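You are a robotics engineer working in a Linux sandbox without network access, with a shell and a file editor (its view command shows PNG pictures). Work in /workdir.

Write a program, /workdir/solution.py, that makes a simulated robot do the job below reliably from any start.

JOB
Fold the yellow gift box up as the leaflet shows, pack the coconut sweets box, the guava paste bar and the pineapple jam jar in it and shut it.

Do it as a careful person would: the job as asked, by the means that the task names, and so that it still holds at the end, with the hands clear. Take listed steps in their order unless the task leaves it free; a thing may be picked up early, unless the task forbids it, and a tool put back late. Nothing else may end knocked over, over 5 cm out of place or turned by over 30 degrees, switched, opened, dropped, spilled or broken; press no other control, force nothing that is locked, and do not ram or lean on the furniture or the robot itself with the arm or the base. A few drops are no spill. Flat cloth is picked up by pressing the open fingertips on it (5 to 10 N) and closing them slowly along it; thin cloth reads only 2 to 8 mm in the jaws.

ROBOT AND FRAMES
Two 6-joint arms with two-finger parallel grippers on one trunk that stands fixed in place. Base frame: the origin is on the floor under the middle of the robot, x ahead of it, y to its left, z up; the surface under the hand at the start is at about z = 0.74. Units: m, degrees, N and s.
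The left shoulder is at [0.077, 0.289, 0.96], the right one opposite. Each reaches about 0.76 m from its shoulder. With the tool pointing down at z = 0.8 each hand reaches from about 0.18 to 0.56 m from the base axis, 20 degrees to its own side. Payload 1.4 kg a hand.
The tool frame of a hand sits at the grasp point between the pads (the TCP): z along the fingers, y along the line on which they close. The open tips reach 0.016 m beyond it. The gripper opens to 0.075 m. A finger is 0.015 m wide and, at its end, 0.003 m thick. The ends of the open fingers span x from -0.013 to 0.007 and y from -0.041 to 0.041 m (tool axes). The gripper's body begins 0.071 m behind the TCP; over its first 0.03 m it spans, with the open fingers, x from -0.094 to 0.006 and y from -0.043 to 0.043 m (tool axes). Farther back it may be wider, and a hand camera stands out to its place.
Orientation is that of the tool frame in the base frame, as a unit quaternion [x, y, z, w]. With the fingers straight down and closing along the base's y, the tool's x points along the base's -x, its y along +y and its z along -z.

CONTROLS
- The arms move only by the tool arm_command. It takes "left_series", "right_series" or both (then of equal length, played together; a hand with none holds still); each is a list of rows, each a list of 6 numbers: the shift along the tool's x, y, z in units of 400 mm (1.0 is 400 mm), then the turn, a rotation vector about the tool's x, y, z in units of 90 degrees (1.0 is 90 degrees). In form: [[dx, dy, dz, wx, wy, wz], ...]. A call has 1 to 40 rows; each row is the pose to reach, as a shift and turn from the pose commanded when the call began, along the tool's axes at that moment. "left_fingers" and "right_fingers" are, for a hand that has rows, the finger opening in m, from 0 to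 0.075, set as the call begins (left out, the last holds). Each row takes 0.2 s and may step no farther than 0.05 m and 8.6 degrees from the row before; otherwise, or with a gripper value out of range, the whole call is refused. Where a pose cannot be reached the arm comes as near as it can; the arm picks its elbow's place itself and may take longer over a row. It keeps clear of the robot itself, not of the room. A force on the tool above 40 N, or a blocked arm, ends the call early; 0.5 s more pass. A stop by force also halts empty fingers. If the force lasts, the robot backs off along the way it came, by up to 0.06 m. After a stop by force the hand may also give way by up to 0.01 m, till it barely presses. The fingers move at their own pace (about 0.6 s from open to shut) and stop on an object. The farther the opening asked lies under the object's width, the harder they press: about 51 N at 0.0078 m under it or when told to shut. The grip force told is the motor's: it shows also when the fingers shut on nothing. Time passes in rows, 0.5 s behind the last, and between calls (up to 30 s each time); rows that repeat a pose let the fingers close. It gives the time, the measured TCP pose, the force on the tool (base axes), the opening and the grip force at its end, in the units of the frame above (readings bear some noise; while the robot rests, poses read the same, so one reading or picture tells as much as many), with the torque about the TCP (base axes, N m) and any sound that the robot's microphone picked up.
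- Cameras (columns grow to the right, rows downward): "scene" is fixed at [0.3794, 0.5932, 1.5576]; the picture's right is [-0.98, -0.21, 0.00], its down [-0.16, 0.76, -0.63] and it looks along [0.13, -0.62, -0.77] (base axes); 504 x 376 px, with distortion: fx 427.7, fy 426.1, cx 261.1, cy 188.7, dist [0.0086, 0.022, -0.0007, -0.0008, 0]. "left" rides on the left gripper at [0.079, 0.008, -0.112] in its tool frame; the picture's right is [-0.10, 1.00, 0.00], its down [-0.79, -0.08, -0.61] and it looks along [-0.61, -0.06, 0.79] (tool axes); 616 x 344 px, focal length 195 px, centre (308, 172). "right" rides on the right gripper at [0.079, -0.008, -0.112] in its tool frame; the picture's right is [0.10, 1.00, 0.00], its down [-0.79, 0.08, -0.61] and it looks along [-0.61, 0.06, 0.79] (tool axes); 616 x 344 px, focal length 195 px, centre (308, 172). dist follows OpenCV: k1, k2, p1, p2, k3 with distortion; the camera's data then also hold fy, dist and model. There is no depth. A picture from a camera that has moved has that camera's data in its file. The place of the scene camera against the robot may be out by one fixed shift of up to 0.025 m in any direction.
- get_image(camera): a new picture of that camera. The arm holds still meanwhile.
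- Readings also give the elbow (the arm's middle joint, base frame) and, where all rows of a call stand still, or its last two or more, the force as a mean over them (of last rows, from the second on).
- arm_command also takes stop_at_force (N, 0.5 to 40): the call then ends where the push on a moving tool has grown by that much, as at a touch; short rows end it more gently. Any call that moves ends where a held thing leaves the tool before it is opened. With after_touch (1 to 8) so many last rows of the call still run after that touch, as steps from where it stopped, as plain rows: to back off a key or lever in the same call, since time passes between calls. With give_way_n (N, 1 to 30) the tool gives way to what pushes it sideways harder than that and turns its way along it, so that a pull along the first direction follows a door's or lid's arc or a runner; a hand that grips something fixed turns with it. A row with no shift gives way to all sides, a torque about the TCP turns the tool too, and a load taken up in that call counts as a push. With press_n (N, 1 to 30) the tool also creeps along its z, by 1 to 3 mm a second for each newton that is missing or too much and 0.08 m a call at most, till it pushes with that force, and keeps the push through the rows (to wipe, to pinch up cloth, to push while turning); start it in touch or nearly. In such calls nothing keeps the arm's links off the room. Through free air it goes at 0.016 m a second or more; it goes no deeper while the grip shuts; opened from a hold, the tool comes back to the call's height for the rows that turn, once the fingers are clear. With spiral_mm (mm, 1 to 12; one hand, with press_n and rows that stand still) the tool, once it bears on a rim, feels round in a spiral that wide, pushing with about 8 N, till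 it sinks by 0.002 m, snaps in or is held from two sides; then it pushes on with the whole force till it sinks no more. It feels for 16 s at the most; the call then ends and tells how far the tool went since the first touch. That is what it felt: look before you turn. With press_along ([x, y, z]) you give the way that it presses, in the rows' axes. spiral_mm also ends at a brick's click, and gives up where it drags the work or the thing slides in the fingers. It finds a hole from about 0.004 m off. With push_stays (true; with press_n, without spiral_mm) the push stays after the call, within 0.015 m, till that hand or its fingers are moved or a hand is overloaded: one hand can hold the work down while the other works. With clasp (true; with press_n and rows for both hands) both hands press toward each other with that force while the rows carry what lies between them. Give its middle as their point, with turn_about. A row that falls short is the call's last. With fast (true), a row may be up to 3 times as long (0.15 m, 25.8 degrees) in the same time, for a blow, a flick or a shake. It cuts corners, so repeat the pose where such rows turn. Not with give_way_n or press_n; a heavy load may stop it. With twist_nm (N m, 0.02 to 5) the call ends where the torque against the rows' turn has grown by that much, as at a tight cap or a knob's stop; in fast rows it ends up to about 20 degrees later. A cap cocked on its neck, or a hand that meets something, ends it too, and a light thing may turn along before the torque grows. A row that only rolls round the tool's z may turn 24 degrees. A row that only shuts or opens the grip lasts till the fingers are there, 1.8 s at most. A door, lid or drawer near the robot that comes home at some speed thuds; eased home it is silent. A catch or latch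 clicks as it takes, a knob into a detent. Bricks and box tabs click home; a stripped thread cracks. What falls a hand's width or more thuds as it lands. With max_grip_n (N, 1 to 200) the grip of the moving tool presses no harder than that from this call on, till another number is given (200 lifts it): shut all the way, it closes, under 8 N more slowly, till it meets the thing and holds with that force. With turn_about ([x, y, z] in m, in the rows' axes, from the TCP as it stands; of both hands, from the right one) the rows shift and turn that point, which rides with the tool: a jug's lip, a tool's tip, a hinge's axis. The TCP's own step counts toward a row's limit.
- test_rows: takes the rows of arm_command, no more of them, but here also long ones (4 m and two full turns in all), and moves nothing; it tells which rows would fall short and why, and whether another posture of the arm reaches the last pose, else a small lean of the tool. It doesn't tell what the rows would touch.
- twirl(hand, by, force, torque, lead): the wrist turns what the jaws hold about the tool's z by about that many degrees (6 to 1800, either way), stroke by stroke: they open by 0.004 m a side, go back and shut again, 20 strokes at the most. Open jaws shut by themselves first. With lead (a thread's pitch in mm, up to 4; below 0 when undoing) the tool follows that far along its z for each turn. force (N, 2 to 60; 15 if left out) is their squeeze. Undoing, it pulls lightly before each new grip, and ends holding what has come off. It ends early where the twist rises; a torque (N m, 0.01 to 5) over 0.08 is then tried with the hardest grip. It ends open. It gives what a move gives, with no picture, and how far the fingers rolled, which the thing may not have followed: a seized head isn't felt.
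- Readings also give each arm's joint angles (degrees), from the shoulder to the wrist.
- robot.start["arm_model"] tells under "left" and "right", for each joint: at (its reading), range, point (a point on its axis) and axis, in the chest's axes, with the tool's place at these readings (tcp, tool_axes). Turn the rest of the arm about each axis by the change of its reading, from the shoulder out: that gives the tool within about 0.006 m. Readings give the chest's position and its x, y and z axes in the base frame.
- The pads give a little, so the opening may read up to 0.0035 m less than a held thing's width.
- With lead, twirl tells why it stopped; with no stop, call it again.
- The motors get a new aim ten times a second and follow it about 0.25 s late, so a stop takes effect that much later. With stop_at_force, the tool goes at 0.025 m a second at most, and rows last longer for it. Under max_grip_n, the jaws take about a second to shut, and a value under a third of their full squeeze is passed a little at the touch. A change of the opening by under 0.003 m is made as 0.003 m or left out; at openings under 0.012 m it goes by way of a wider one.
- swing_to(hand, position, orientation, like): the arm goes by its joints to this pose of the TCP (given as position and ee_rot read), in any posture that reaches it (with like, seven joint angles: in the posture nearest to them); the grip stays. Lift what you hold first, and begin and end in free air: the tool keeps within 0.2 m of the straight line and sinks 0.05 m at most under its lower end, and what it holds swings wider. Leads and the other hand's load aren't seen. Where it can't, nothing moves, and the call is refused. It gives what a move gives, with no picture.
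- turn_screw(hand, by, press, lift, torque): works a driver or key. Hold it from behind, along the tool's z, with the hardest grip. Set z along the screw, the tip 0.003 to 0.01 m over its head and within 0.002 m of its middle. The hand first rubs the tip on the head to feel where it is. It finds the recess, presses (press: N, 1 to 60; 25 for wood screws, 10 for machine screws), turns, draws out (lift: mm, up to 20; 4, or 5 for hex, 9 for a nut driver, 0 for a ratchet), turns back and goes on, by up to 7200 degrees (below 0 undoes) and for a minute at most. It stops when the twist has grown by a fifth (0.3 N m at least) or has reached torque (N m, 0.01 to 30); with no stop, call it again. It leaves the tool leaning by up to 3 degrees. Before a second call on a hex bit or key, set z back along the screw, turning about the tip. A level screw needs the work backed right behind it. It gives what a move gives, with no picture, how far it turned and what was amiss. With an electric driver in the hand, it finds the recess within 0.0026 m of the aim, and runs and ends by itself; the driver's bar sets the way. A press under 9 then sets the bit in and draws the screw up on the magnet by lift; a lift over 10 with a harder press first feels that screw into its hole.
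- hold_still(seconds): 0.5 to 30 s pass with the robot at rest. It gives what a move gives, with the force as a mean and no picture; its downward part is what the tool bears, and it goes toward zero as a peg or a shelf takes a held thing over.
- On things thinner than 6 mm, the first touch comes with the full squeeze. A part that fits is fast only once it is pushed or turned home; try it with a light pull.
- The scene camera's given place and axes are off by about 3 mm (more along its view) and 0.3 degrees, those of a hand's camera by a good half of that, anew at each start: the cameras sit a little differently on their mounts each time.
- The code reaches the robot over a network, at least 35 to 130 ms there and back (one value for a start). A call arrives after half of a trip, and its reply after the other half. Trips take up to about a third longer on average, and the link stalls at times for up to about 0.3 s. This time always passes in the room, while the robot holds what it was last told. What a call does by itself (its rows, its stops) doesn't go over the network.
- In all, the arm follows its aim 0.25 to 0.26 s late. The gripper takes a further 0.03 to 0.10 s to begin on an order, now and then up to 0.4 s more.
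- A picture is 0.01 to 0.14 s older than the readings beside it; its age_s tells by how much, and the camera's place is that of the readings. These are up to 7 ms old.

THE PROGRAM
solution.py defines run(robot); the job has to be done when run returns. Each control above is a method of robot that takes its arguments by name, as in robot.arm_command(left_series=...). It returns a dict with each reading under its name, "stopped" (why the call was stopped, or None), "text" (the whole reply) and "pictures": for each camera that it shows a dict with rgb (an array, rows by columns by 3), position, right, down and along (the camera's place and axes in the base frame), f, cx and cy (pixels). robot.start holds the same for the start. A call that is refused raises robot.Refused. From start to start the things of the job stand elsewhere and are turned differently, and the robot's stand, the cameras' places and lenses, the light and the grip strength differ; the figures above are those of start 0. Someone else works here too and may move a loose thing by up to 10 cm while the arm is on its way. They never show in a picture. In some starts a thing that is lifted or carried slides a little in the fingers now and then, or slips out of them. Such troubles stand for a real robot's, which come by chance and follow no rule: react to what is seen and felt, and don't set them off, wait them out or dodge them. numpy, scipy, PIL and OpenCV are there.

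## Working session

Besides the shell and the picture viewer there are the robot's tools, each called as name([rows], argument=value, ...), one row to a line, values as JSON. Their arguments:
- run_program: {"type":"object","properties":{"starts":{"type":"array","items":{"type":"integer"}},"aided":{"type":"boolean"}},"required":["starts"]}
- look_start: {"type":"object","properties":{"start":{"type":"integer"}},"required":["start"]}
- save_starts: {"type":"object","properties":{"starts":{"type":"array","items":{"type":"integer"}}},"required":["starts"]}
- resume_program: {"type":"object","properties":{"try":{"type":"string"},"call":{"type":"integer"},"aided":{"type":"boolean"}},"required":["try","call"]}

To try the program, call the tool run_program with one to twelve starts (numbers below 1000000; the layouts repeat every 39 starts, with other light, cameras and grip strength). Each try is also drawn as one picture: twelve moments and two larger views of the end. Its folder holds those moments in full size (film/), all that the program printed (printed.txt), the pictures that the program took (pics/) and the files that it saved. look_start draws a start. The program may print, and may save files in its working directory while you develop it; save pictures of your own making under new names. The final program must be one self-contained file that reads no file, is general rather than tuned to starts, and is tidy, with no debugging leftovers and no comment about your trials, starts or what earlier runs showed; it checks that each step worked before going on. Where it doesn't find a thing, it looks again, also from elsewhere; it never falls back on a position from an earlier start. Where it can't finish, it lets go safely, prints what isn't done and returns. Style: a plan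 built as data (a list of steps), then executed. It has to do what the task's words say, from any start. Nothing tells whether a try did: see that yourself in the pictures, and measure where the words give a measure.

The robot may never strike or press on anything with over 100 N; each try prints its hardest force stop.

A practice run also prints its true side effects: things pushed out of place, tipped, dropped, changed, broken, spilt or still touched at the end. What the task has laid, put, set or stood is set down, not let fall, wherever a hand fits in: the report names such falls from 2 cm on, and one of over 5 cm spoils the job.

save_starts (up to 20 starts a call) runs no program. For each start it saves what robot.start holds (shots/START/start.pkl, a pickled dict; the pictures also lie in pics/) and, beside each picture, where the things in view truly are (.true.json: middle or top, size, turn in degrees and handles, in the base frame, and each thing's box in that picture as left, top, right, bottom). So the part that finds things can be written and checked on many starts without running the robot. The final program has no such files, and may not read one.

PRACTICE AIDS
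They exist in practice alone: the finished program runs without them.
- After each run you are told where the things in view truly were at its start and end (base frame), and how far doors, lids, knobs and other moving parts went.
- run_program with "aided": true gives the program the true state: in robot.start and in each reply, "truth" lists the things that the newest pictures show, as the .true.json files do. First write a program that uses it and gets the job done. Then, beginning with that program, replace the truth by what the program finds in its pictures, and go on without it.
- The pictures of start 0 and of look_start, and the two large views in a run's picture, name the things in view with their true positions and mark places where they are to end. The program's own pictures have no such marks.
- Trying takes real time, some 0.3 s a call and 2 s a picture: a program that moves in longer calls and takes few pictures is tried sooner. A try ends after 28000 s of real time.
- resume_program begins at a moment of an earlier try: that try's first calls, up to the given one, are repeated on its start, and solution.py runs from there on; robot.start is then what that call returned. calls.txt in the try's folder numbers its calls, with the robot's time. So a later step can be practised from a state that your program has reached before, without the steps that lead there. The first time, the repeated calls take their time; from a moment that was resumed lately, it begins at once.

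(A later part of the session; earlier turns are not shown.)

```bash
cd /workdir && cat new/c_see.py
```

```text
# ------------------------------------------------------------------ seeing

def camera_pose(picture):
    axes = np.array([picture["right"], picture["down"], picture["along"]]).T
    return pose(picture["position"], Rotation.from_matrix(axes).as_matrix())


def sample(image, pixels, order=1):
    return map_coordinates(image, [pixels[..., 1], pixels[..., 0]], order=order, mode="constant")


class View:
    """A picture, its camera's pose, how far (mm, degrees) that pose may be out, and the hulls of the arms."""

    def __init__(self, picture, T, doubt, hulls):
        self.picture, self.given, self.T = picture, T, T
        self.doubt = np.repeat([doubt[0] / 1000, np.radians(doubt[1])], 3)
        self.rgb = picture["rgb"].astype(np.float32)
        red, green, blue = smooth = np.moveaxis(cv2.GaussianBlur(self.rgb, (0, 0), 0.7), -1, 0)
        ink = cv2.morphologyEx(np.log(green + 8), cv2.MORPH_BLACKHAT, np.ones((9, 9)))
        self.shades, self.free = [*np.log(smooth + 8), cv2.GaussianBlur(ink, (0, 0), 2)], ~self.cover(hulls)
        self.yellow = self.rgb[..., :2].mean(-1) - self.rgb[..., 2]
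        self.card = ((green - blue) > 0.36 * (green + blue + 12)) & (green > 0.55 * red)
        self.bare = ~self.card & self.free
        self.other = self.bare & (np.maximum(red, green) > 70)
        self.vote = self.card - 1.0 * self.other

    def project(self, points):
        """Pixels of points, and whether they lie before the camera."""
        c, local = self.picture, apply(inv(self.T), points)
        x, y = np.moveaxis(local[..., :2] / np.maximum(local[..., 2:], 0.01), -1, 0)
        if "dist" in c:
            k1, k2, p1, p2, k3 = c["dist"]
            r2 = x * x + y * y
            scale = 1 + r2 * (k1 + r2 * (k2 + r2 * k3))
            x, y = (x * scale + 2 * p1 * x * y + p2 * (r2 + 2 * x * x), y * scale + p1 * (r2 + 2 * y * y) + 2 * p2 * x * y)
        return np.stack([c["cx"] - 0.5 + c["f"] * x, c["cy"] - 0.5 + c.get("fy", c["f"]) * y], -1), local[..., 2] > 0.02

    def shades_at(self, points):
        """Logarithms of the colours at points, with the darkness of fine print there, and whether they are in sight."""
        pixels, ahead = self.project(points)
        return np.stack([sample(shade, pixels) for shade in self.shades], -1), sample(self.free, pixels, 0) & ahead

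    def cover(self, hulls):
        """The pixels that convex bodies would cover."""
        mask = np.zeros(self.rgb.shape[:2], np.uint8)
        for pixels, ahead in map(self.project, hulls):
            if ahead.sum() > 2:
                cv2.fillConvexPoly(mask, cv2.convexHull(np.round(np.clip(pixels[ahead], -4000, 4000)).astype(np.int32)), 1)
        return mask > 0

    def silhouette(self, lower, upper):
        """The pixels that the box would cover."""
        mask = np.zeros(self.card.shape, np.uint8)
        for face in (lower, upper):
            pixels, ahead = self.project(face)
            pixels = np.round(np.clip(pixels, -4000, 4000) * 8).astype(np.int32)
            for name in PANELS:
                outline = pixels[(RIM_PANEL == name) & ahead]
                if len(outline) > 2:
                    cv2.fillPoly(mask, [outline], 1, shift=3)
        return cv2.morphologyEx(mask, cv2.MORPH_CLOSE, np.ones((3, 3), np.uint8))

    def edges(self, lower, upper, tangents, reach):
        """Match the box's silhouette to the yellow's edge, within reach (m).

        Gives the rim points that found an edge, their places, how their pixels move outward as they move,
        how far outward the edge lies, and how many rim points were in plain sight."""
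        mask = self.silhouette(lower, upper)
        (low, ahead), high = self.project(lower), self.project(upper)[0]
        normals = unit(self.project(lower + tangents * 0.001)[0] - low) @ ((0, 1), (-1, 0))
        middle = (low + high) / 2
        beyond = 2.5 + np.abs(np.sum((high - low) * normals, 1, keepdims=True)) / 2
        normals *= np.where(sample(mask, middle + normals * beyond, 0), -1, 1)[:, None]
        outer = np.sum((high - low) * normals, 1, keepdims=True) > 0
        points, pixels = np.where(outer, upper, lower), np.where(outer, high, low)
        inside = np.all((pixels > 6) & (pixels < np.array(mask.shape[::-1]) - 7), 1)
        bare = [sample(mask, pixels + normals * step, 0) for step in (-3, 2, 5)]
        k = np.flatnonzero(ahead & inside & (bare[0] > 0) & (bare[1] + bare[2] == 0))
        points, pixels, normals = points[k], pixels[k], normals[k]

        span = np.clip(reach * self.picture["f"] / norm(points - self.T[:3, 3], axis=1), 2, 40)
        steps = np.linspace(-1, 1, 41) * span[:, None]
        line = pixels[:, None] + steps[..., None] * normals[:, None]
        out = normals[:, None]
        fall = sample(self.yellow, line - 0.8 * out) - sample(self.yellow, line + 0.8 * out)
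        fall *= sample(self.card, line - 2.5 * out, 0) & sample(self.other, line + 3 * out, 0)
        best = np.argmax(fall * (1 - 0.5 * np.linspace(-1, 1, 41) ** 2), 1)
        found = fall[np.arange(len(k)), best] > 10
        slopes = np.stack([np.sum((self.project(points + 1e-4 * e)[0] - pixels) * normals, 1) for e in np.eye(3)], 1) / 1e-4
        in_sight = np.all([sample(self.card | self.other, pixels + normals * step, 0) for step in (-3, 3)], 0)
        return k[found], points[found], slopes[found], steps[np.arange(len(k)), best][found], in_sight.sum()


def fit_box(views, box, angle, loose={}, reaches=(24, 16, 10, 6, 4, 3, 3), doubt=(30, 10)):
    """Fit the box's place, the loose creases and the cameras' small errors to the silhouettes in all views.

    Loose tells by how much each such crease may have turned. Gives the place, the angles, and the numbers
    of rim points that agree and that were in sight."""
    start, own = dict(angle), 3 + len(loose)
    for view in views:
        view.T = view.given
    spread = np.concatenate([[doubt[0] / 1000] * 2, np.radians([doubt[1], *loose.values()])] + [v.doubt for v in views])
    moved = [np.array([carried_by(name, crease) for name in RIM_PANEL]) for crease in loose]
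    x, origin = np.zeros(len(spread)), planar(box)
    for reach in reaches:
        shape, rows, misses, in_sight = rims(box, angle), [], [], 0
        creases = [box @ crease_frame(name, angle) for name in loose]
        for i, view in enumerate(views):
            k, points, slopes, miss, count = view.edges(*shape, reach / 1000)
            row = np.zeros((len(k), len(x)))
            row[:, :2], row[:, 2] = slopes[:, :2], np.cross(points - box[:3, 3], slopes)[:, 2]
            for j, crease in enumerate(creases):
                row[:, 3 + j] = -np.cross(points - crease[:3, 3], slopes) @ crease[:3, 1] * moved[j][k]
            R = view.T[:3, :3]
            row[:, own + 6 * i:own + 6 * i + 6] = -np.c_[slopes @ R, np.cross(points - view.T[:3, 3], slopes) @ R]
            rows.append(row)
            misses.append(miss)
            in_sight += count
        J, miss, step = np.concatenate(rows), np.concatenate(misses), np.zeros(len(x))
        for scale in (reach / 2, reach / 3, reach / 4, reach / 5):
            weight = 1 / (scale ** 2 + (miss - J @ step) ** 2) / 4
            step = np.linalg.solve(J.T * weight @ J + np.diag(spread ** -2.0), J.T @ (weight * miss) - x / spread ** 2)
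        x += step
        box = place(*(origin + np.r_[1000 * x[:2], np.degrees(x[2])]))
        angle = {**start, **{name: start[name] + np.degrees(x[3 + j]) for j, name in enumerate(loose)}}
        for i, view in enumerate(views):
            view.T = view.given @ twist(x[own + 6 * i:])
    return box, angle, int(np.sum(np.abs(miss - J @ step) < 1.2)), int(in_sight)


def search_box(views, near, angle, far, turn):
    """The place, up to so far from an expected one, at which most of the box falls on yellow."""
    points = np.concatenate([apply(T, FACES[name]) for name, T in panel_poses(angle).items()])
    best, votes = planar(near), [cv2.blur(view.vote, (3, 3)) for view in views]
    for view in views:
        view.T = view.given
    for far, turn, every, degrees in ((far, turn, 15, 5), (12, 4, 4, 2)):
        shifts, yaws = every * np.arange(-(far // every), far // every + 1), np.arange(-turn, turn + 1, degrees)
        grid = np.stack(np.meshgrid(shifts, shifts, [0]), -1).reshape(-1, 3)
        scores = np.zeros((len(yaws), len(grid)))
        for i, yaw in enumerate(yaws):
            spots = apply(place(*(best + (0, 0, yaw))), points) + grid[:, None] / 1000
            for view, vote in zip(views, votes):
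                pixels, ahead = view.project(spots)
                scores[i] += np.sum(sample(vote, pixels, 0) * ahead, 1)
        i, j = np.unravel_index(np.argmax(scores), scores.shape)
        best = best + grid[j] + (0, 0, yaws[i])
    return place(*best)


def scan_crease(views, box, angle, name):
    """The angles, with one crease set anew, that explain the pictures best. A side wall may also be curled or locked."""
    def score(option):
        shape = rims(box, option)[:2]
        surprise = sum((0.3 if crease == name else 1) * abs(option[crease] - angle[crease]) for crease in angle)
        return sum(np.sum(view.vote[view.silhouette(*shape) > 0]) for view in views) - surprise

    options = [{name: a} for a in np.arange(0, 126, 5.0)]
    if name.endswith("outer"):
        side = name.split()[0]
        options = [side_wall(side, a, shape) for shape, least in ((STRAIGHT, 0), (CURLED, 40), (LOCKED, 90))
                   for a in np.arange(least, 91, 5.0)]
    return max(({**angle, **option} for option in options), key=score)


# A thing to pack: its size; its top's colour (red and blue against green), how far that may differ, and how much
# dark print the top bears; and its place along the box.
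Good = namedtuple("Good", "name size colour spread ink slot")
COCONUT = Good("coconut sweets box", (72, 42, 30), (0.10, -0.17), (0.13, 0.11), 0.05, 53)
GUAVA = Good("guava paste bar", (72, 36, 24), (0.62, -0.15), (0.25, 0.15), 0, 1)
JAR = Good("pineapple jam jar", (43, 43, 39), (0.3, -1.1), (0.2, 0.65), 0, -52)


def foot_of(good):
    """Points round a thing's foot, and the outward directions there."""
    corners = [cs(a) for a in range(0, 360, 18)] if good is JAR else [(1, 1), (-1, 1), (-1, -1), (1, -1)]
    points, tangents = rim_points(np.multiply(corners, good.size[:2]) / 2, 9)
    return points, np.cross(tangents, (0, 0, 1))


def placed(poses, points):
    return np.einsum("nij,mj->nmi", poses[:, :3, :3], points) + poses[:, None, :3, 3]


def top_match(view, good, poses):
    """How well, from 0 to 1, the picture shows a thing's colour and print where each pose has its top."""
    foot = foot_of(good)[0]
    shades, seen = view.shades_at(placed(poses, np.r_[0.8 * foot[::2], 0.4 * foot[::2]] + (0, 0, good.size[2] / 1000)))
    colour = np.exp(-0.5 * np.sum(((shades[..., :3:2] - shades[..., 1:2] - good.colour) / good.spread) ** 2, -1))
    colour *= seen & (shades.max(-1) > 4)
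    ink = np.mean(colour * np.minimum(shades[..., 3], 0.2), 1)
    return np.minimum(0.25 + colour.mean(1), 1) * np.minimum((ink + 0.001) / (good.ink + 0.001), 1)


def edge_match(view, good, poses, across):
    """How well, from 0 to 1, the picture shows edges that run round a thing's top and foot in each pose."""
    def contrast(direction):
        ends = [foot + s * across / 1000 * direction for s in (-1, 1)]
        (one, one_seen), (two, two_seen) = (view.shades_at(placed(poses, np.r_[end + up, end])) for end in ends)
        return np.sum((one - two)[..., :3] ** 2, -1), one_seen & two_seen

    (foot, outward), up = foot_of(good), np.array([0, 0, good.size[2] / 1000])
    facing = np.sum((placed(poses, foot + outward) - placed(poses, foot)) * (view.given[:3, 3] - placed(poses, foot)), -1) > 0
    (step, seen), along = contrast(outward), contrast(np.cross(outward, (0, 0, 1)))[0]
    support = np.where(seen, np.maximum(step - along, 0) / (step + along + 0.015), 0.2)
    return np.average(support, 1, np.c_[np.ones(facing.shape), 0.6 * facing])


def varied(T, far, every, rises, turns):
    """Poses on a grid around one."""
    shifts = every * np.arange(-(far // every), far // every + 1)
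    grid = np.stack(np.meshgrid(shifts, shifts, rises), -1).reshape(-1, 3) / 1000
    poses = np.repeat([pose(T[:3, 3], rot("z", turn) @ T[:3, :3]) for turn in turns], len(grid), 0)
    poses[:, :3, 3] += np.tile(grid, (len(turns), 1))
    return poses


def fit_good(views, good, T):
    """The pose near a given one that explains all views best, and how well it explains the last of them."""
    for far, every, across in ((3, 3, 3), (3, 1.5, 2), (1, 1, 1.5)):
        poses = varied(T, far, every, (-every, 0, every), [0] if good is JAR else np.arange(-2, 3) * every)
        poses = poses[np.abs(poses[:, 2, 3] - TABLE - 0.005) < 0.007]
        scores = [edge_match(view, good, poses, across) * top_match(view, good, poses) for view in views]
        best = np.argmax(np.sum(scores, 0))
        T = poses[best]
    return T, scores[-1][best]


def search_good(view, good, near, far):
    """A thing's likeliest pose up to so far from a place, and how well it explains the picture."""
    poses = varied(near, far, 4, [0], [0])
    if good is not JAR:
        middle = good._replace(size=(30, 30, good.size[2]))
        poses = poses[np.argsort(-top_match(view, middle, poses))[:400]]
        poses = np.concatenate([poses @ pose(R=rot("z", turn)) for turn in range(0, 180, 10)])
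    scores, found = edge_match(view, good, poses, 3) * top_match(view, good, poses), []
    for _ in range(5):
        best = poses[np.argmax(scores)]
        found.append(fit_good([view], good, best))
        scores[norm(poses - best, axis=1)[:, 3] < 0.008] = 0
    return max(found, key=lambda pair: pair[1])
```

```bash
cd /workdir && cat new/e_job.py new/g_pack.py
```

```text
# ------------------------------------------------------------------ moving, looking and holding

CAMERAS = ("left", "right", "scene")
PARK = {"left": poke((300, 345, 935), 10, -20, 160), "right": poke((330, -230, 930), 15, 20, 200)}

# A pinch on a panel: where the jaws sit on it; their opening; the way in, from far to near, as (farther out, tilt, off, up);
# the least angle at which the panel is taken; the angle at which it is then held; and how hard the hand bears down.
Grip = namedtuple("Grip", "hand panel r along slant camera off opening way_in least angle press", defaults=(0, None, 0))
OVER_WALL = ((38, 0, 0, 28), (36, 0, 3, 0))
CLEAR_OF_LID = ((44, 0, 26, 44), *OVER_WALL)
OVER_TUCK = ((78, 25, -30, 0), (70, 18, 6, 0), (33, 8, 4, 0))
FRONT = {h: Grip(h, "front", 25, -58 * s, -30 * s, -s, 0, 38, CLEAR_OF_LID, 70, 88, 3) for h, s in SIGN.items()}
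TURNING = Grip("left", "front", 24, 25, 0, 1, 0, 38, OVER_WALL, 64)
SIDE = Grip("left", "left outer", 33, 12, 45, 1, -3.5, 30, CLEAR_OF_LID, press=7)
LID = {h: Grip(h, "lid", 100, 48 * s, 20 * s, s, 0, 66, OVER_TUCK, press=8) for h, s in SIGN.items()}


class Job:
    """What is known of the box, and the means that all steps share."""

    def __init__(self, robot):
        self.rig = Rig(robot)
        self.box, self.edge = place(450, 100, 0), None
        self.angle = dict.fromkeys(PANELS, 0.0)
        self.loose = set()
        self.grip, self.slack, self.rest = None, np.eye(4), 0.0

    def crease(self, name):
        return self.box @ crease_frame(name, self.angle)

    def move(self, hand, path, opening=None, push=None, **options):
        path = path if isinstance(path, list) else [path]
        self.rig.move({hand: path}, None if opening is None else {hand: opening}, None if push is None else {hand: push}, **options)

    def check_free(self, hand, what, most):
        if self.rig.arm[hand].lag() > most:
            raise Trouble(f"{what} is caught on its way")

    def stay(self, hand, **options):
        self.move(hand, self.rig.arm[hand].goal, **options)

    def travel(self, hand, goal, opening=None):
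        self.move(hand, self.rig.arm[hand].route(goal), opening, NO_PUSH, step=40, turn=8, hold=3)

    def park(self, hand):
        if gap(self.rig.arm[hand].goal, PARK[hand])[0] > 1:
            self.travel(hand, PARK[hand])

    def look(self, *changed):
        """Find the box and its loose creases in new pictures. Changed creases may stand at any angle."""
        self.loose.update(changed)
        views = [self.rig.view(camera) for camera in CAMERAS]
        loose = {name: 12 if name in changed else 5 for name in sorted(self.loose - {self.grip and self.grip.panel})}
        fits = []
        for far in (0, 130):
            box, angle = search_box(views, self.box, self.angle, far, 45) if far else self.box, dict(self.angle)
            if changed:
                box = fit_box(views, box, angle, loose)[0]
            for name in changed:
                angle = scan_crease(views, box, angle, name)
            fits.append(fit_box(views, box, angle, loose))
            box, angle, agree, in_sight = max(fits, key=lambda fit: fit[2])
            if agree > max(60, 0.8 * in_sight):
                break
        if agree < max(60, 0.42 * in_sight):
            raise Trouble("the box can't be made out")
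        self.box, self.angle = box, angle
        if self.grip:
            self.slack = inv(self.gripping(self.grip)) @ self.rig.arm[self.grip.hand].goal

    def approach(self, hand, hover, opening):
        """Go to a pose that depends on the box and look from there, until the box is where it was expected."""
        for _ in range(3):
            goal = hover()
            self.travel(hand, goal, opening)
            self.look()
            if gap(goal, hover())[0] < 20:
                return
        raise Trouble("the box doesn't stay in its place")

    def gripping(self, grip, box=None, angle=None, out=0, tilt=0, off=0, up=0):
        angle = self.angle[grip.panel] if angle is None else angle
        crease = (self.box if box is None else box) @ crease_frame(grip.panel, self.angle)
        return shift(z=up) @ crease @ jaws(angle, grip.r + out, grip.along, grip.slant, grip.camera, grip.off + off, angle + tilt)

    def holding(self, box=None, angle=None):
        """Pose of the holding hand, for the box at a place and the held panel at an angle."""
        return self.gripping(self.grip, box, angle) @ self.slack

    def shut_on_card(self, hand, force=40):
        self.stay(hand, opening=0, hold=4, max_grip_n=force)
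        if self.rig.arm[hand].width > 10:
            self.rig.wait(1.5)
        self.check_card(hand)

    def check_card(self, hand):
        if not 1 < self.rig.arm[hand].width < 14:
            raise Trouble(f"the {hand} hand has no card between its fingers")

    def pinch(self, grip):
        def taken():
            return self.angle[grip.panel] + np.clip(grip.least - self.angle[grip.panel], 0, 0.65 * grip.opening - 10)

        self.approach(grip.hand, lambda: self.gripping(grip, None, taken(), *grip.way_in[0]), grip.opening)
        self.rest, self.angle[grip.panel] = self.angle[grip.panel], taken()
        self.move(grip.hand, [self.gripping(grip, None, None, *offsets) for offsets in grip.way_in[1:]])
        self.move(grip.hand, self.gripping(grip), step=12)
        self.grip, self.slack = grip, np.eye(4)
        self.shut_on_card(grip.hand)

    def bend(self, angle, press=1):
        """Turn the held panel about its crease."""
        angles = np.linspace(self.angle[self.grip.panel], angle, 5)[1:]
        self.move(self.grip.hand, [self.holding(angle=a) for a in angles], push=(0, 0, -press))
        self.angle[self.grip.panel] = angle

    def carry(self, goal):
        """Slide the held box to a place."""
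        for _ in range(3):
            if np.all(np.less(gap(self.box, goal), (12, 5))):
                return
            self.park(OTHER[self.grip.hand])
            self.move(self.grip.hand, [self.holding(between(self.box, goal, s)) for s in (0.25, 0.5, 0.75, 1)], push=NO_PUSH)
            self.check_card(self.grip.hand)
            self.box = goal
            self.look()
        raise Trouble("the box doesn't follow the hand")

    def release(self):
        """Let the held panel spring back, open the hand and take it off."""
        grip = self.grip
        if grip:
            sprung = grip.panel in self.loose
            self.bend(min(self.angle[grip.panel], self.rest + 12 if sprung else 180), 0)
            self.stay(grip.hand, opening=grip.opening, hold=2)
            self.grip = None
            self.move(grip.hand, [self.gripping(grip, None, None, *offsets) for offsets in grip.way_in[::-1]], step=15)
            if sprung:
                self.angle[grip.panel] = self.rest

    def clear(self):
        """Park both hands, the holding one last."""
        if self.grip:
            self.park(OTHER[self.grip.hand])
            self.release()
        for hand in HANDS:
            self.park(hand)

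    def hold(self, grip, goal):
        """Hold the box by a grip at a place."""
        if self.grip is not grip:
            self.clear()
            self.pinch(grip)
        if grip.angle and grip.panel in self.loose:
            self.bend(grip.angle)
        self.carry(goal)
        self.stay(grip.hand, push=(0, 0, -grip.press))

    def withdraw(self):
        """Let go of whatever is held, back both hands off the work and park them."""
        for hand in sorted(HANDS, key=lambda h: bool(self.grip and self.grip.hand == h)):
            arm = self.rig.arm[hand]
            with suppress(Trouble):
                if self.grip and self.grip.hand == hand:
                    self.release()
                elif gap(arm.goal, PARK[hand])[0] > 1:
                    self.stay(hand, opening=max(arm.width + 12, 25) if arm.width > 1 else 0, push=NO_PUSH, hold=3)
                    self.move(hand, shift(z=35) @ arm.goal @ shift(z=-45), step=15)
            with suppress(Trouble):
                self.park(hand)
        self.grip = None


# ------------------------------------------------------------------ measuring the arms

SURVEY = {"left": ((330, 230, 920, 30, -40, 70), (350, 150, 880, 60, 40, 120), (550, 60, 870, 25, 30, -110),
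                   (430, 140, 920, 60, -20, -100), (460, 110, 910, 50, -100, 180), (330, 260, 890, 65, -80, -80)),
          "right": ((380, -20, 890, 65, -30, -170), (360, -70, 900, 60, -40, -50), (480, 100, 920, 25, 50, -30),
                    (400, 70, 870, 70, 30, 160), (410, -130, 890, 60, 80, -70), (440, 80, 930, 50, 110, 150))}
Sight = namedtuple("Sight", "arm q heading view")


def locate_camera(view, blank):
    """The pose of a picture's camera against the flat blank, or None."""
    expected = view.given
    for start in (expected, blank @ inv(search_box([view], blank, {}, 90, 15)) @ expected):
        view.given = start
        _, _, agree, in_sight = fit_box([view], blank, {}, reaches=(30, 24, 16, 16, 10, 6, 4, 3, 3), doubt=(0.01, 0.01))
        if agree > max(60, 0.85 * in_sight):
            return inv(blank) @ view.T
    return None


def fit_arms(job, sights, seen, blank):
    """Set the arms' errors and the blank's place from the cameras' poses against it. Gives the misfit."""
    def misses(x):
        job.rig.arm["left"].errors, job.rig.arm["right"].errors = x[3:].reshape(2, -1) * ERROR_SPREAD
        job.box = place(*(planar(blank) + x[:3] * (12, 12, 0.5)))
        offsets = [arm.mount @ inv(arm.camera(q, heading)) @ job.box @ camera @ inv(arm.mount)
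                   for (arm, q, heading, _), camera in zip(sights, seen) if camera is not None]
        return np.r_[np.ravel([np.r_[D[:3, 3] / 0.001, rotvec(D) / 0.003] for D in offsets]), x]

    return np.std(misses(least_squares(misses, np.zeros(3 + 2 * len(ERROR_SPREAD)), x_scale="jac", ftol=1e-4).x))


def find_blank(views, near):
    """The blank's place in the clearest view that shows it, and that view."""
    for view in sorted(views, key=lambda view: -np.sum(view.card)):
        blank, _, agree, in_sight = fit_box([view], search_box([view], near, {}, 180, 60), {})
        if agree > max(60, 0.85 * in_sight):
            return blank, view
    raise Trouble("the blank is nowhere to be seen")


def find_table_edge(views):
    """How far ahead (mm) the table begins: the straight step in colour on which most views agree."""
    xs, steps = np.arange(260, 350), []
    points = np.stack(np.meshgrid(xs / 1000, np.arange(-0.4, 0.5, 0.004), [TABLE]), -1)[:, :, 0]
    for view in views:
        shades, seen = view.shades_at(points)
        shades = shades[np.all(seen & sample(view.bare, view.project(points)[0], 0), 1), :, :3]
        if len(shades) >= 10:
            steps.append(norm(np.median(shades[:, 4:] - shades[:, :-4], 0), axis=1))
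    if not steps:
        raise Trouble("the table's edge is hidden")
    return xs[np.argmax(np.sum(np.sqrt(steps), 0)) + 2]


def measure_arms(job):
    """Look at the flat blank from many sides, to learn the errors of the joints and the cameras' places."""
    rig, sights, overviews = job.rig, [], []
    for arm in rig.arm.values():
        arm.errors = np.zeros(len(ERROR_SPREAD))
    rig.move({hand: rig.arm[hand].route(PARK[hand]) for hand in HANDS}, step=40, turn=8, hold=3)
    for hand, arm in rig.arm.items():
        for station in SURVEY[hand]:
            job.travel(hand, poke(station[:3], *station[3:]), 75)
            sights.append(Sight(arm, arm.q, arm.heading, rig.view(hand, (20, 4))))
            overviews.append(rig.view("scene", (15, 0.3)))
        job.park(hand)
    blank, overview = find_blank(overviews, job.box)
    job.box, seen = blank, [None] * len(sights)
    for _ in range(3):
        for i, (arm, q, heading, view) in enumerate(sights):
            view.given = arm.camera(q, heading)
            seen[i] = locate_camera(view, job.box) if seen[i] is None else seen[i]
        misfit = fit_arms(job, sights, seen, blank)
    for arm in rig.arm.values():
        arm.goal = arm.pose()
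    scene = locate_camera(overview, job.box)
    if misfit > 2.5 or sum(camera is None for camera in seen) > 2 or scene is None:
        raise Trouble("the views of the blank disagree")
    rig.scene = job.box @ scene
    for arm, q, heading, view in sights:
        view.T = arm.camera(q, heading)
    job.edge = find_table_edge([overview] + [sight.view for sight in sights])


# ------------------------------------------------------------------ packing

SURE, LIKELY = 0.55, 0.33


def over_box(job):
    return job.box @ poke((-45, 0, 130), 22, 0, 180)


def slot_of(job, good):
    return job.box @ shift(3, good.slot, CARD)


def is_packed(job, good, thing):
    """Whether a thing stands in the box with room left for the others and for the lid's flaps."""
    foot = 1000 * apply(inv(job.box) @ thing, foot_of(good)[0])
    return np.all(np.abs(foot[:, :2] - (3, 0)) < (48, 83)) and abs(foot[:, 1].mean() - good.slot) < 12


def find(job, good):
    """Look for a thing from above: on the board, around it and in the box. Gives its pose and the view."""
    found = []
    for vantage, near, far in ((poke((500, -205, 885), 15, 10, -90), pose((0.51, -0.21, 0.75)), 170),
                               (poke((470, -90, 895), 15, 30, -90), pose((0.48, -0.06, 0.745)), 140),
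                               (over_box(job), job.box @ shift(z=CARD), 90),
                               (poke((480, -290, 895), 22, -20, -90), pose((0.51, -0.24, 0.745)), 190)):
        job.travel("right", vantage, good.size[1] + 22)
        view = job.rig.view("right")
        found.append((*search_good(view, good, near, far), view))
        if found[-1][1] > SURE:
            break
    thing, score, view = max(found, key=lambda sight: sight[1])
    if score < LIKELY:
        raise Trouble(f"the {good.name} is nowhere to be seen")
    return thing, view


def on_good(thing, tilt=0):
    """Hand pose on a thing: leaning along it with the camera behind, so that it fits under the open lid."""
    return thing @ shift(z=11) @ pose(R=rot("x", tilt)) @ poke((8, 0, 0), 40, 0, 180)


def choose_grasp(job, good, thing):
    """The turn against a thing and the sideways tilt with which the hand best reaches it."""
    arm = job.rig.arm["right"]
    heading = planar(job.box)[2] if apply(inv(job.box), thing[:3, 3])[1] > -0.15 else 60
    turn = heading - planar(thing)[2]
    turn = turn if good is JAR else 180 * np.round(turn / 180)
    options = [(turn + flip + skew, tilt) for flip in (0, 180) for skew in (0, -6, 6) for tilt in range(-16, 17, 4)]
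    options.sort(key=lambda o: abs(o[1]) + 1.3 * abs((o[0] - turn + 90) % 180 - 90) + abs(o[0] - turn) / 20)
    for turn, tilt in options:
        if all(arm.reach(shift(z=z) @ on_good(thing @ pose(R=rot("z", turn)), tilt), arm.q0)[1] > 7 for z in (0, 60)):
            return pose(R=rot("z", turn)), tilt
    raise Trouble(f"the {good.name} is out of reach")


def is_held(job, good):
    return abs(job.rig.arm["right"].width - good.size[1]) <= 5


def move_good(job, good, path, **options):
    job.move("right", path, load=good.size[1] - 5, **options)
    if not is_held(job, good):
        raise Trouble(f"the {good.name} is not held in the fingers")


def pick_up(job, good, thing, above):
    """Take a thing by its sides, after a second look from close by, and tell where it stood."""
    turn, tilt = choose_grasp(job, good, thing)
    job.travel("right", shift(-15, 0, 95) @ on_good(thing @ turn, tilt))
    job.move("right", shift(z=60) @ on_good(thing @ turn, tilt), hold=3)
    close = job.rig.view("right")
    (thing, score), (other, rival) = fit_good([above, close], good, thing), search_good(close, good, thing, 40)
    if score < LIKELY or gap(thing, other)[0] > 12 and rival > score + 0.1:
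        raise Trouble(f"the {good.name} is no longer in its place")
    job.move("right", shift(z=abs(tilt) / 5) @ on_good(thing @ turn, tilt), step=12, hold=2)
    job.stay("right", opening=0, hold=8, max_grip_n=22)
    move_good(job, good, shift(z=8) @ job.rig.arm["right"].goal, push=(0, 0, 0.8), step=2, hold=3)
    return thing


def bring_to_slot(job, good, outside):
    """Carry a held thing low to the box, lift it over the right wall and lower it into its place."""
    def carry(*spots, **options):
        move_good(job, good, [on_good(T) for T in spots], **options)

    move_good(job, good, shift(z=37 if outside else 4) @ job.rig.arm["right"].goal, step=15)
    if outside:
        carry(job.box @ shift(-20, -165, 52), hold=3)
        job.look()
        carry(job.box @ shift(-15, -140, 76), job.box @ shift(-12, -52, 76), job.box @ shift(-5, -52, 45), step=18)
        carry(job.box @ shift(0, -52, 18), step=12, hold=0)
    carry(shift(z=12) @ slot_of(job, good), step=18)
    carry(slot_of(job, good), push=(0, 0, -1), step=6, hold=2)


def set_down(job, good):
    """Lower a thing that is still held until it meets what lies under it."""
    arm = job.rig.arm["right"]
    while is_held(job, good) and arm.lag() < 12:
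        job.move("right", shift(z=-6) @ arm.goal, push=NO_PUSH, hold=2)


def pack(job, good):
    """Fetch a thing, set it down in the box and see that it stands in its place."""
    thing = pick_up(job, good, *find(job, good))
    try:
        bring_to_slot(job, good, apply(inv(job.box), thing[:3, 3])[1] < -0.1)
    except Trouble:
        set_down(job, good)
        raise
    job.stay("right", opening=good.size[1] + 8, push=NO_PUSH, hold=2)
    job.move("right", [slot_of(job, good) @ poke(at, 40, 0, 180) for at in ((3, 0, 40), (-20, 0, 90))] + [over_box(job)], step=15, hold=3)
    job.look()
    thing, score = search_good(job.rig.view("right"), good, slot_of(job, good), 30)
    if score < LIKELY or not is_packed(job, good, thing):
        raise Trouble(f"the {good.name} is not in its place in the box")
```

```bash
cd /workdir && cat new/f_fold.py
```

```text
# ------------------------------------------------------------------ folding the tray

def edge_grip(job):
    """The grip that suits the blank's turn for lifting its front wall at the table's edge."""
    yaw = planar(job.box)[2]
    if yaw > 1:
        return Grip("left", "front", 22, 45, np.interp(yaw, (0, 39), (-22, -3)), -1, 0, 56, OVER_WALL, 63)
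    return Grip("right", "front", 22, 45, np.interp(yaw, (-25, 0), (20, 30)), 1, 0, 56, OVER_WALL, 63)


def drag_to_edge(job):
    """Draw the blank under two fingertips until its front wall stands out over the table's edge."""
    def at(height):
        spot = 1000 * apply(job.box, (0.045, 0, 0))
        heading = np.degrees(np.arctan2(spot[1] - 300, spot[0] - 60))
        return poke(spot + (0, 0, height), 24, heading, heading + 180)

    def miss():
        x, y, yaw = planar(job.box)
        turned = max(yaw, -18)
        return np.array([job.edge - 19 + np.dot(cs((yaw + turned) / 2), (97.5, -45)) - x, np.clip(y, 105, 150) - y, turned - yaw])

    gain = 1.2
    for _ in range(7):
        if np.all(np.abs(miss()) < (7, 25, 14)):
            return
        job.approach("left", lambda: at(60), 74)
        before, stroke = planar(job.box), miss() * min(gain, 130 / norm(miss()))
        path = [place(*(before + stroke * s)) @ inv(job.box) @ at(3) for s in (0.5, 1)]
        job.move("left", at(18), hold=2)
        job.move("left", at(3), step=6)
        job.stay("left", push=np.r_[unit(stroke[:2]), -6])
        job.move("left", path, push=np.r_[2.5 * unit(stroke[:2]), -6], step=15)
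        job.move("left", [path[-1], shift(z=57) @ path[-1]], push=NO_PUSH, hold=3)
        job.box = place(*(before + 0.7 * stroke))
        job.look()
        gain = np.clip(norm(stroke[:2]) / (norm((planar(job.box) - before)[:2]) + 1), 1, 1.45)
    raise Trouble("the blank doesn't follow the fingers")


def start_front(job):
    """Squeeze the front wall from its free edge against the base, and roll the hand so that the wall rises."""
    drag_to_edge(job)
    grip = edge_grip(job)
    hand, arm = grip.hand, job.rig.arm[grip.hand]

    def at(r, height, roll, opening):
        tilt = 66 + min(job.angle["front"], 10) + roll
        return job.crease("front") @ jaws(0, r, grip.along, grip.slant, grip.camera, -height, tilt, -grip.camera * opening / 2)

    job.park(OTHER[hand])
    job.approach(hand, lambda: at(-7, 65, 8, 75), 75)
    job.move(hand, at(-7, 18, 0, 75), hold=3)
    job.move(hand, at(-7, 2, 0, 75), step=6)
    job.stay(hand, push=(0, 0, -13), hold=2)
    job.stay(hand, opening=0, hold=8, max_grip_n=8)
    job.loose.add("front")
    for r, roll in ((-7, 15), (-6, 30), (-4, 48), (-3, 66)):
        if 25 < arm.width < 66:
            job.move(hand, at(r, 2, roll, arm.width), turn=3, hold=0)
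    job.rig.wait(4)
    job.stay(hand, opening=75, hold=3)
    job.move(hand, at(-3, 30, 50, 75), push=NO_PUSH, hold=0)
    job.move(hand, job.gripping(grip, None, grip.least, *grip.way_in[0]), hold=3)
    job.look("front")


def raise_front(job):
    """Pinch the front wall and bend it well past upright."""
    job.pinch(edge_grip(job))
    job.bend(100, 2)
    job.rig.wait(8)
    job.rest = 52
    job.bend(72)
    job.look()
    job.carry(place(420, 170, -15))
    job.release()
    job.look("front")


def raise_back(job):
    """Pin the base with one hand, and push the back wall over with the other, so far that it springs back to upright."""
    def finger(at, lean=55):
        return job.crease("back") @ poke(at, lean, 180, -90)

    def pin(height):
        return job.box @ poke((-20, 0, height), 40, 0, -90)

    def push_over(angle, lean, force, slope):
        job.move("right", finger(polar(63, angle, 0, 3), lean), push=job.crease("back")[:3, :3] @ way(slope) * force, step=8, hold=0)

    job.approach("right", lambda: finger((230, 0, 70)), 0)
    start = job.angle["back"]
    if start < 8:
        job.move("left", shift(z=42) @ job.holding(angle=job.rest - 22))
        job.move("right", finger((220, 0, 14)), hold=2)
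        job.move("right", finger((190, 0, 6)), step=12)
        job.move("left", job.holding(angle=job.rest - 4), step=10)
        job.angle["front"] = job.rest - 4
    job.release()
    job.move("left", pin(85), opening=0)
    job.move("left", pin(25), hold=2)
    job.move("left", pin(3), step=8)
    job.stay("left", push=(0, 0, -12))
    if start < 52:
        lifting = {15: finger(polar(200, 15) + (-16, 0, -19)), 30: finger(polar(200, 30) + (-16, 0, -19)),
                   45: finger(polar(175, 45)), **{a: finger(polar(171, a), 62) for a in (60, 75, 90, 105, 118)}}
        job.move("right", [finger((225, 0, 20))] * (start >= 8) + [T for a, T in lifting.items() if a > start - 8], step=20)
        job.rig.wait(5)
        job.move("right", [finger(polar(173, a), 62) for a in (100, 85, 70, 50)], step=20, hold=0)
        job.angle["back"] = 58
    job.move("right", finger(polar(150, 35), 66), step=20, hold=3)
    job.look("back")
    job.move("right", finger(polar(63, 54, 0, 10), 66), step=20)
    for angle, force, slope in ((75, 2, 165), (95, 2.4, 185), (115, 2.8, 205), (132, 3.2, 222), (140, 4.5, 244)):
        push_over(angle, np.clip(180 - angle, 50, 66), force, slope)
    job.move("left", [pin(3), pin(3) @ shift(z=-65), job.box @ poke((-120, 0, 72), 33, 0, -90), job.box @ poke((-175, 0, 75), 18, 0, -90)],
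             push=NO_PUSH, step=15)
    for angle, force, slope in ((146, 8, 250), (151, 13.5, 252)):
        push_over(angle, 48, force, slope)
    job.rig.wait(20)
    push_over(140, 50, 3, 244)
    job.move("right", [finger(polar(63, a, 0, 8), 60) for a in (125, 105, 75)], push=NO_PUSH)
    job.move("right", [finger((75, 0, 80), 60), finger((130, 0, 130), 45)])
    job.angle.update({"back": 88, "left back ear": -12, "right back ear": -12})
    job.loose.add("lid")
    job.look("back")


def fold_flap(job, name):
    """Sweep an ear or a wing round with the fingertips, so far that it springs back to square."""
    side, kind = name.split(" ", 1)
    s = SIGN[side]
    u, radii, force, first, last = {"front ear": (-78.5, (36, 36, 36), 0, (44, 95, 100), (42, 105, 100)),
                                    "back ear": (78.5, (36, 36, 36), 0, (53, 78, 135), (52, 55, 105)),
                                    "wing": (169.5, (30, 26, 35), 3.4, (60, 85, 100), (62, 55, 70))}[kind]

    def at(angle, r=None, off=4, up=0):
        r = r or np.interp(angle, (45, 95, 150), radii)
        point = 1000 * apply(crease_frame(name, job.angle), polar(r, angle, -s * u, off) / 1000) + (0, 0, up)
        lean, heading, camera = (np.interp(angle, (30, 130), pair) for pair in zip(first, last))
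        return job.box @ poke(point, lean, -s * heading, s * camera)

    start = min(job.angle[name], 0)
    job.approach(side, lambda: at(start, 88, 15, 30 if force else 70), 0)
    job.move(side, at(start, 75, 28, 10), hold=0)
    job.move(side, [at(start, radii[0] + 4, 28), at(start, radii[0] + 2, 10)], step=12)
    for angles in np.array_split(np.linspace(start + 10, 158, 12), 3):
        push = job.crease(name)[:3, :3] @ way(angles[-1] + 90) * force * (0.45 + angles[-1] / 280)
        job.move(side, [at(a) for a in angles], step=12, push=push, hold=0)
    job.rig.wait(5)
    job.move(side, [at(a) for a in (138, 118, 98, 78)] + [at(78, off=25), at(78, off=55, up=30 if force else 50)], step=15, push=NO_PUSH)
    if kind == "wing":
        job.move(side, [at(70, 75, 55, 30), job.box @ poke((-60, s * 90, 130), 25, 0, 180)], hold=3)
    job.angle[name] = 88
    job.look(name)
    job.loose.discard(name)


def at_side(job, side, point, lean, opening=0):
    """Hand pose at a side wall: the inner fingertip at a point (outward of the crease, and up), leaning outward."""
    s = SIGN[side]
    R = rot("x", -s * lean) @ rot("y", -24)
    return job.box @ aim((-15, s * (98.2 + point[0]), point[1]), R @ (0, 0, -1), R @ (-1, 0, 0), -s * opening / 2)


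def on_inner_wall(outer, rolled, r, off=1.5):
    """Point on the inner half of a side wall, as the outer half rises and the inner one rolls over."""
    turns = np.array([cs(outer), cs(outer + rolled / 2), cs(outer + rolled), cs(outer + rolled - 90)])
    return (0, CARD / 2) + np.array([51.1, 6.9, r, off]) @ turns


def raise_side(job, side):
    """Tilt the box so that the fingertips get under a side wall, and push that wall upright."""
    s, holder = SIGN[side], OTHER[side]
    far_edge = job.box @ shift(y=-200 * s)
    tilted = shift(z=6) @ far_edge @ pose(R=rot("x", 7 * s)) @ inv(far_edge) @ job.box
    job.approach(side, lambda: at_side(job, side, (135, 70), 45), 0)
    job.move(holder, job.holding(tilted, job.rest - 10 if "front" in job.loose else None), push=NO_PUSH)
    job.move(side, at_side(job, side, (125, 12), 45), hold=2)
    job.move(side, at_side(job, side, (92, 6), 45), step=12)
    job.move(holder, job.holding(), step=10, push=(0, 0, -3))
    points = [108 * np.array(cs(a)) - (15, 18) for a in (20, 35)] + [on_inner_wall(a, 12, 26, 3.5) for a in (45, 60, 75, 90)]
    job.move(side, [at_side(job, side, point, 45) for point in points], step=15)
    job.move(side, [at_side(job, side, on_inner_wall(a, 5, 26, off), 45) for a, off in ((70, 4), (50, 6), (40, 25))], step=20)
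    job.angle[side + " outer"] = 45
    job.look(side + " outer")


def square_back(job, side):
    """Nudge the back wall by the lid's wing, until its ear lies low and the wing still lets the side wall pass."""
    s = SIGN[side]

    def at(u, v=108):
        return job.box @ poke((u, s * v, 110), 50, -s * np.interp(u, (64, 105), (80, 65)), s * 130)

    def room():
        return 1000 * apply(panel_poses(job.angle)["lid"], (0.157, 0, CARD / 1000))[0] - 51

    def nudge(start, end):
        job.move(side, [at(30, 205), at(start, 175), at(start)], opening=0)
        job.move(side, at(end), step=12)
        job.move(side, [at(start), at(start, 190), at(20, 215)], step=15, hold=3)
        job.angle["back"] = max(job.angle["back"], 86)
        job.look()

    for u in (64, 57, 50, 43):
        if room() > 9:
            nudge(room() + 84, u)
    if room() < 2:
        nudge(22, 57)


def toward_box(job, side, across, down):
    return job.box[:3, :3] @ (0, -SIGN[side] * across, -down)


def shut_like_book(job, side, across, *stages):
    """Close the hand with one fingertip on the inner half of a side wall and the other low on its outer half."""
    job.angle.update(side_wall(side, 90, LOCKED))
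    for rolled, r, low, down in stages:
        tip = on_inner_wall(90, rolled, r)
        span = np.array([2.5, low]) - tip
        lean = min(45, np.degrees(np.arctan2(-span[1], span[0])))
        job.move(side, at_side(job, side, tip, lean, norm(span)), norm(span), toward_box(job, side, across, down), step=8, max_grip_n=25)


def roll_straight(job, side):
    """Push a straight side wall upright and roll its inner half over the ears, spreading the fingers meanwhile."""
    outer = min(job.angle[side + " outer"], 48)
    job.approach(side, lambda: at_side(job, side, on_inner_wall(outer, 0, 45, 30), 45), 0)
    job.move(side, [at_side(job, side, on_inner_wall(a, 8, 25, off), 45) for a, off in ((outer, 10), (max(outer, 60), 3.5))], step=15)
    for outer, rolled, opening, force in ((75, 10, 12, 1.5), (90, 15, 24, 2), (90, 40, 36, 2.5), (90, 65, 46, 3)):
        job.move(side, at_side(job, side, on_inner_wall(outer, rolled, 24, 2), 45, opening), opening,
                 toward_box(job, side, *force * np.array(cs(outer + rolled - 90))), step=12, hold=0)
        job.check_free(side, "the side wall", 17)
    shut_like_book(job, side, 0, (90, 24, 22, 4), (110, 25, 20, 5), (125, 27, 18, 5), (140, 29, 16, 6), (155, 32, 14, 6))


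def roll_curled(job, side):
    """Straddle a side wall that is curled already, push it upright with the outer fingertip and roll it over the ears."""
    def at(outer, opening=62, off=2):
        return at_side(job, side, np.array([33, off, opening]) @ [cs(outer), cs(outer - 90), cs(135)], 45, opening)

    job.approach(side, lambda: shift(z=55) @ at(45, off=30), 62)
    job.look(side + " outer")
    job.move(side, [at(45, off=30), at(45, off=8)], step=12)
    for outer, opening in ((55, 62), (68, 56), (80, 50), (90, 44)):
        job.move(side, at(outer, opening), opening, toward_box(job, side, 3, 0), step=8, hold=0)
    shut_like_book(job, side, 2, (105, 26, 33, 1), (125, 27, 30, 3), (140, 29, 24, 5), (155, 32, 16, 6))


def sink_tabs(job, side):
    """Squeeze the rolled wall flat, then slide the fingers down it in a light grip, so that the tabs find their slots."""
    def at(height):
        return at_side(job, side, (-3.5, height), 0)

    def slide(*forces):
        for force in forces:
            if not job.rig.clicks:
                job.move(side, at(4), push=(0, 0, -13), hold=2, max_grip_n=force)
        job.move(side, at(7), push=NO_PUSH, hold=2)

    for _ in range(3):
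        job.move(side, at(5), push=(0, 0, -6), step=6)
        job.stay(side, opening=0, hold=2, max_grip_n=15)
        job.move(side, at(11), push=NO_PUSH, hold=4, max_grip_n=60)
        slide(12, 7)
        if job.rig.clicks:
            break
        job.move(side, at(14), 18, hold=2)
        job.stay(side, opening=0, hold=5, max_grip_n=10)
        if job.rig.arm[side].width < 11.5:
            slide(10)
            break
    job.stay(side, opening=28, hold=2)
    job.move(side, [at(40), at_side(job, side, (-3.5, 72), 22)], step=15)


def is_rolled(job, side):
    job.look(side + " outer")
    return job.angle[side + " outer"] > 72 and job.angle[side + " inner"] > 45


def lock_side(job, side):
    """Roll a side wall over and, if need be, press on its top until the tabs click into their slots."""
    if not is_rolled(job, side):
        job.rig.clicks = 0
        square_back(job, side)
        (roll_curled if job.angle[side + " inner"] > 45 else roll_straight)(job, side)
        sink_tabs(job, side)
    for force in (7, 11, None):
        job.travel(side, at_side(job, side, (-10, 85), 45), 0)
        if not is_rolled(job, side):
            raise Trouble("the wall sprang back")
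        if job.rig.clicks:
            break
        if force is None:
            raise Trouble("the tabs did not click")
        job.move(side, at_side(job, side, (-15, 58), 45))
        job.move(side, at_side(job, side, (-15, 45), 45), push=toward_box(job, side, -1.5, force), step=4, hold=4)
    job.angle.update({**side_wall(side, 90, LOCKED), side + " front ear": 90, side + " back ear": 90}, front=89, back=89)
    job.loose -= {"front", "back", side + " outer"}
```

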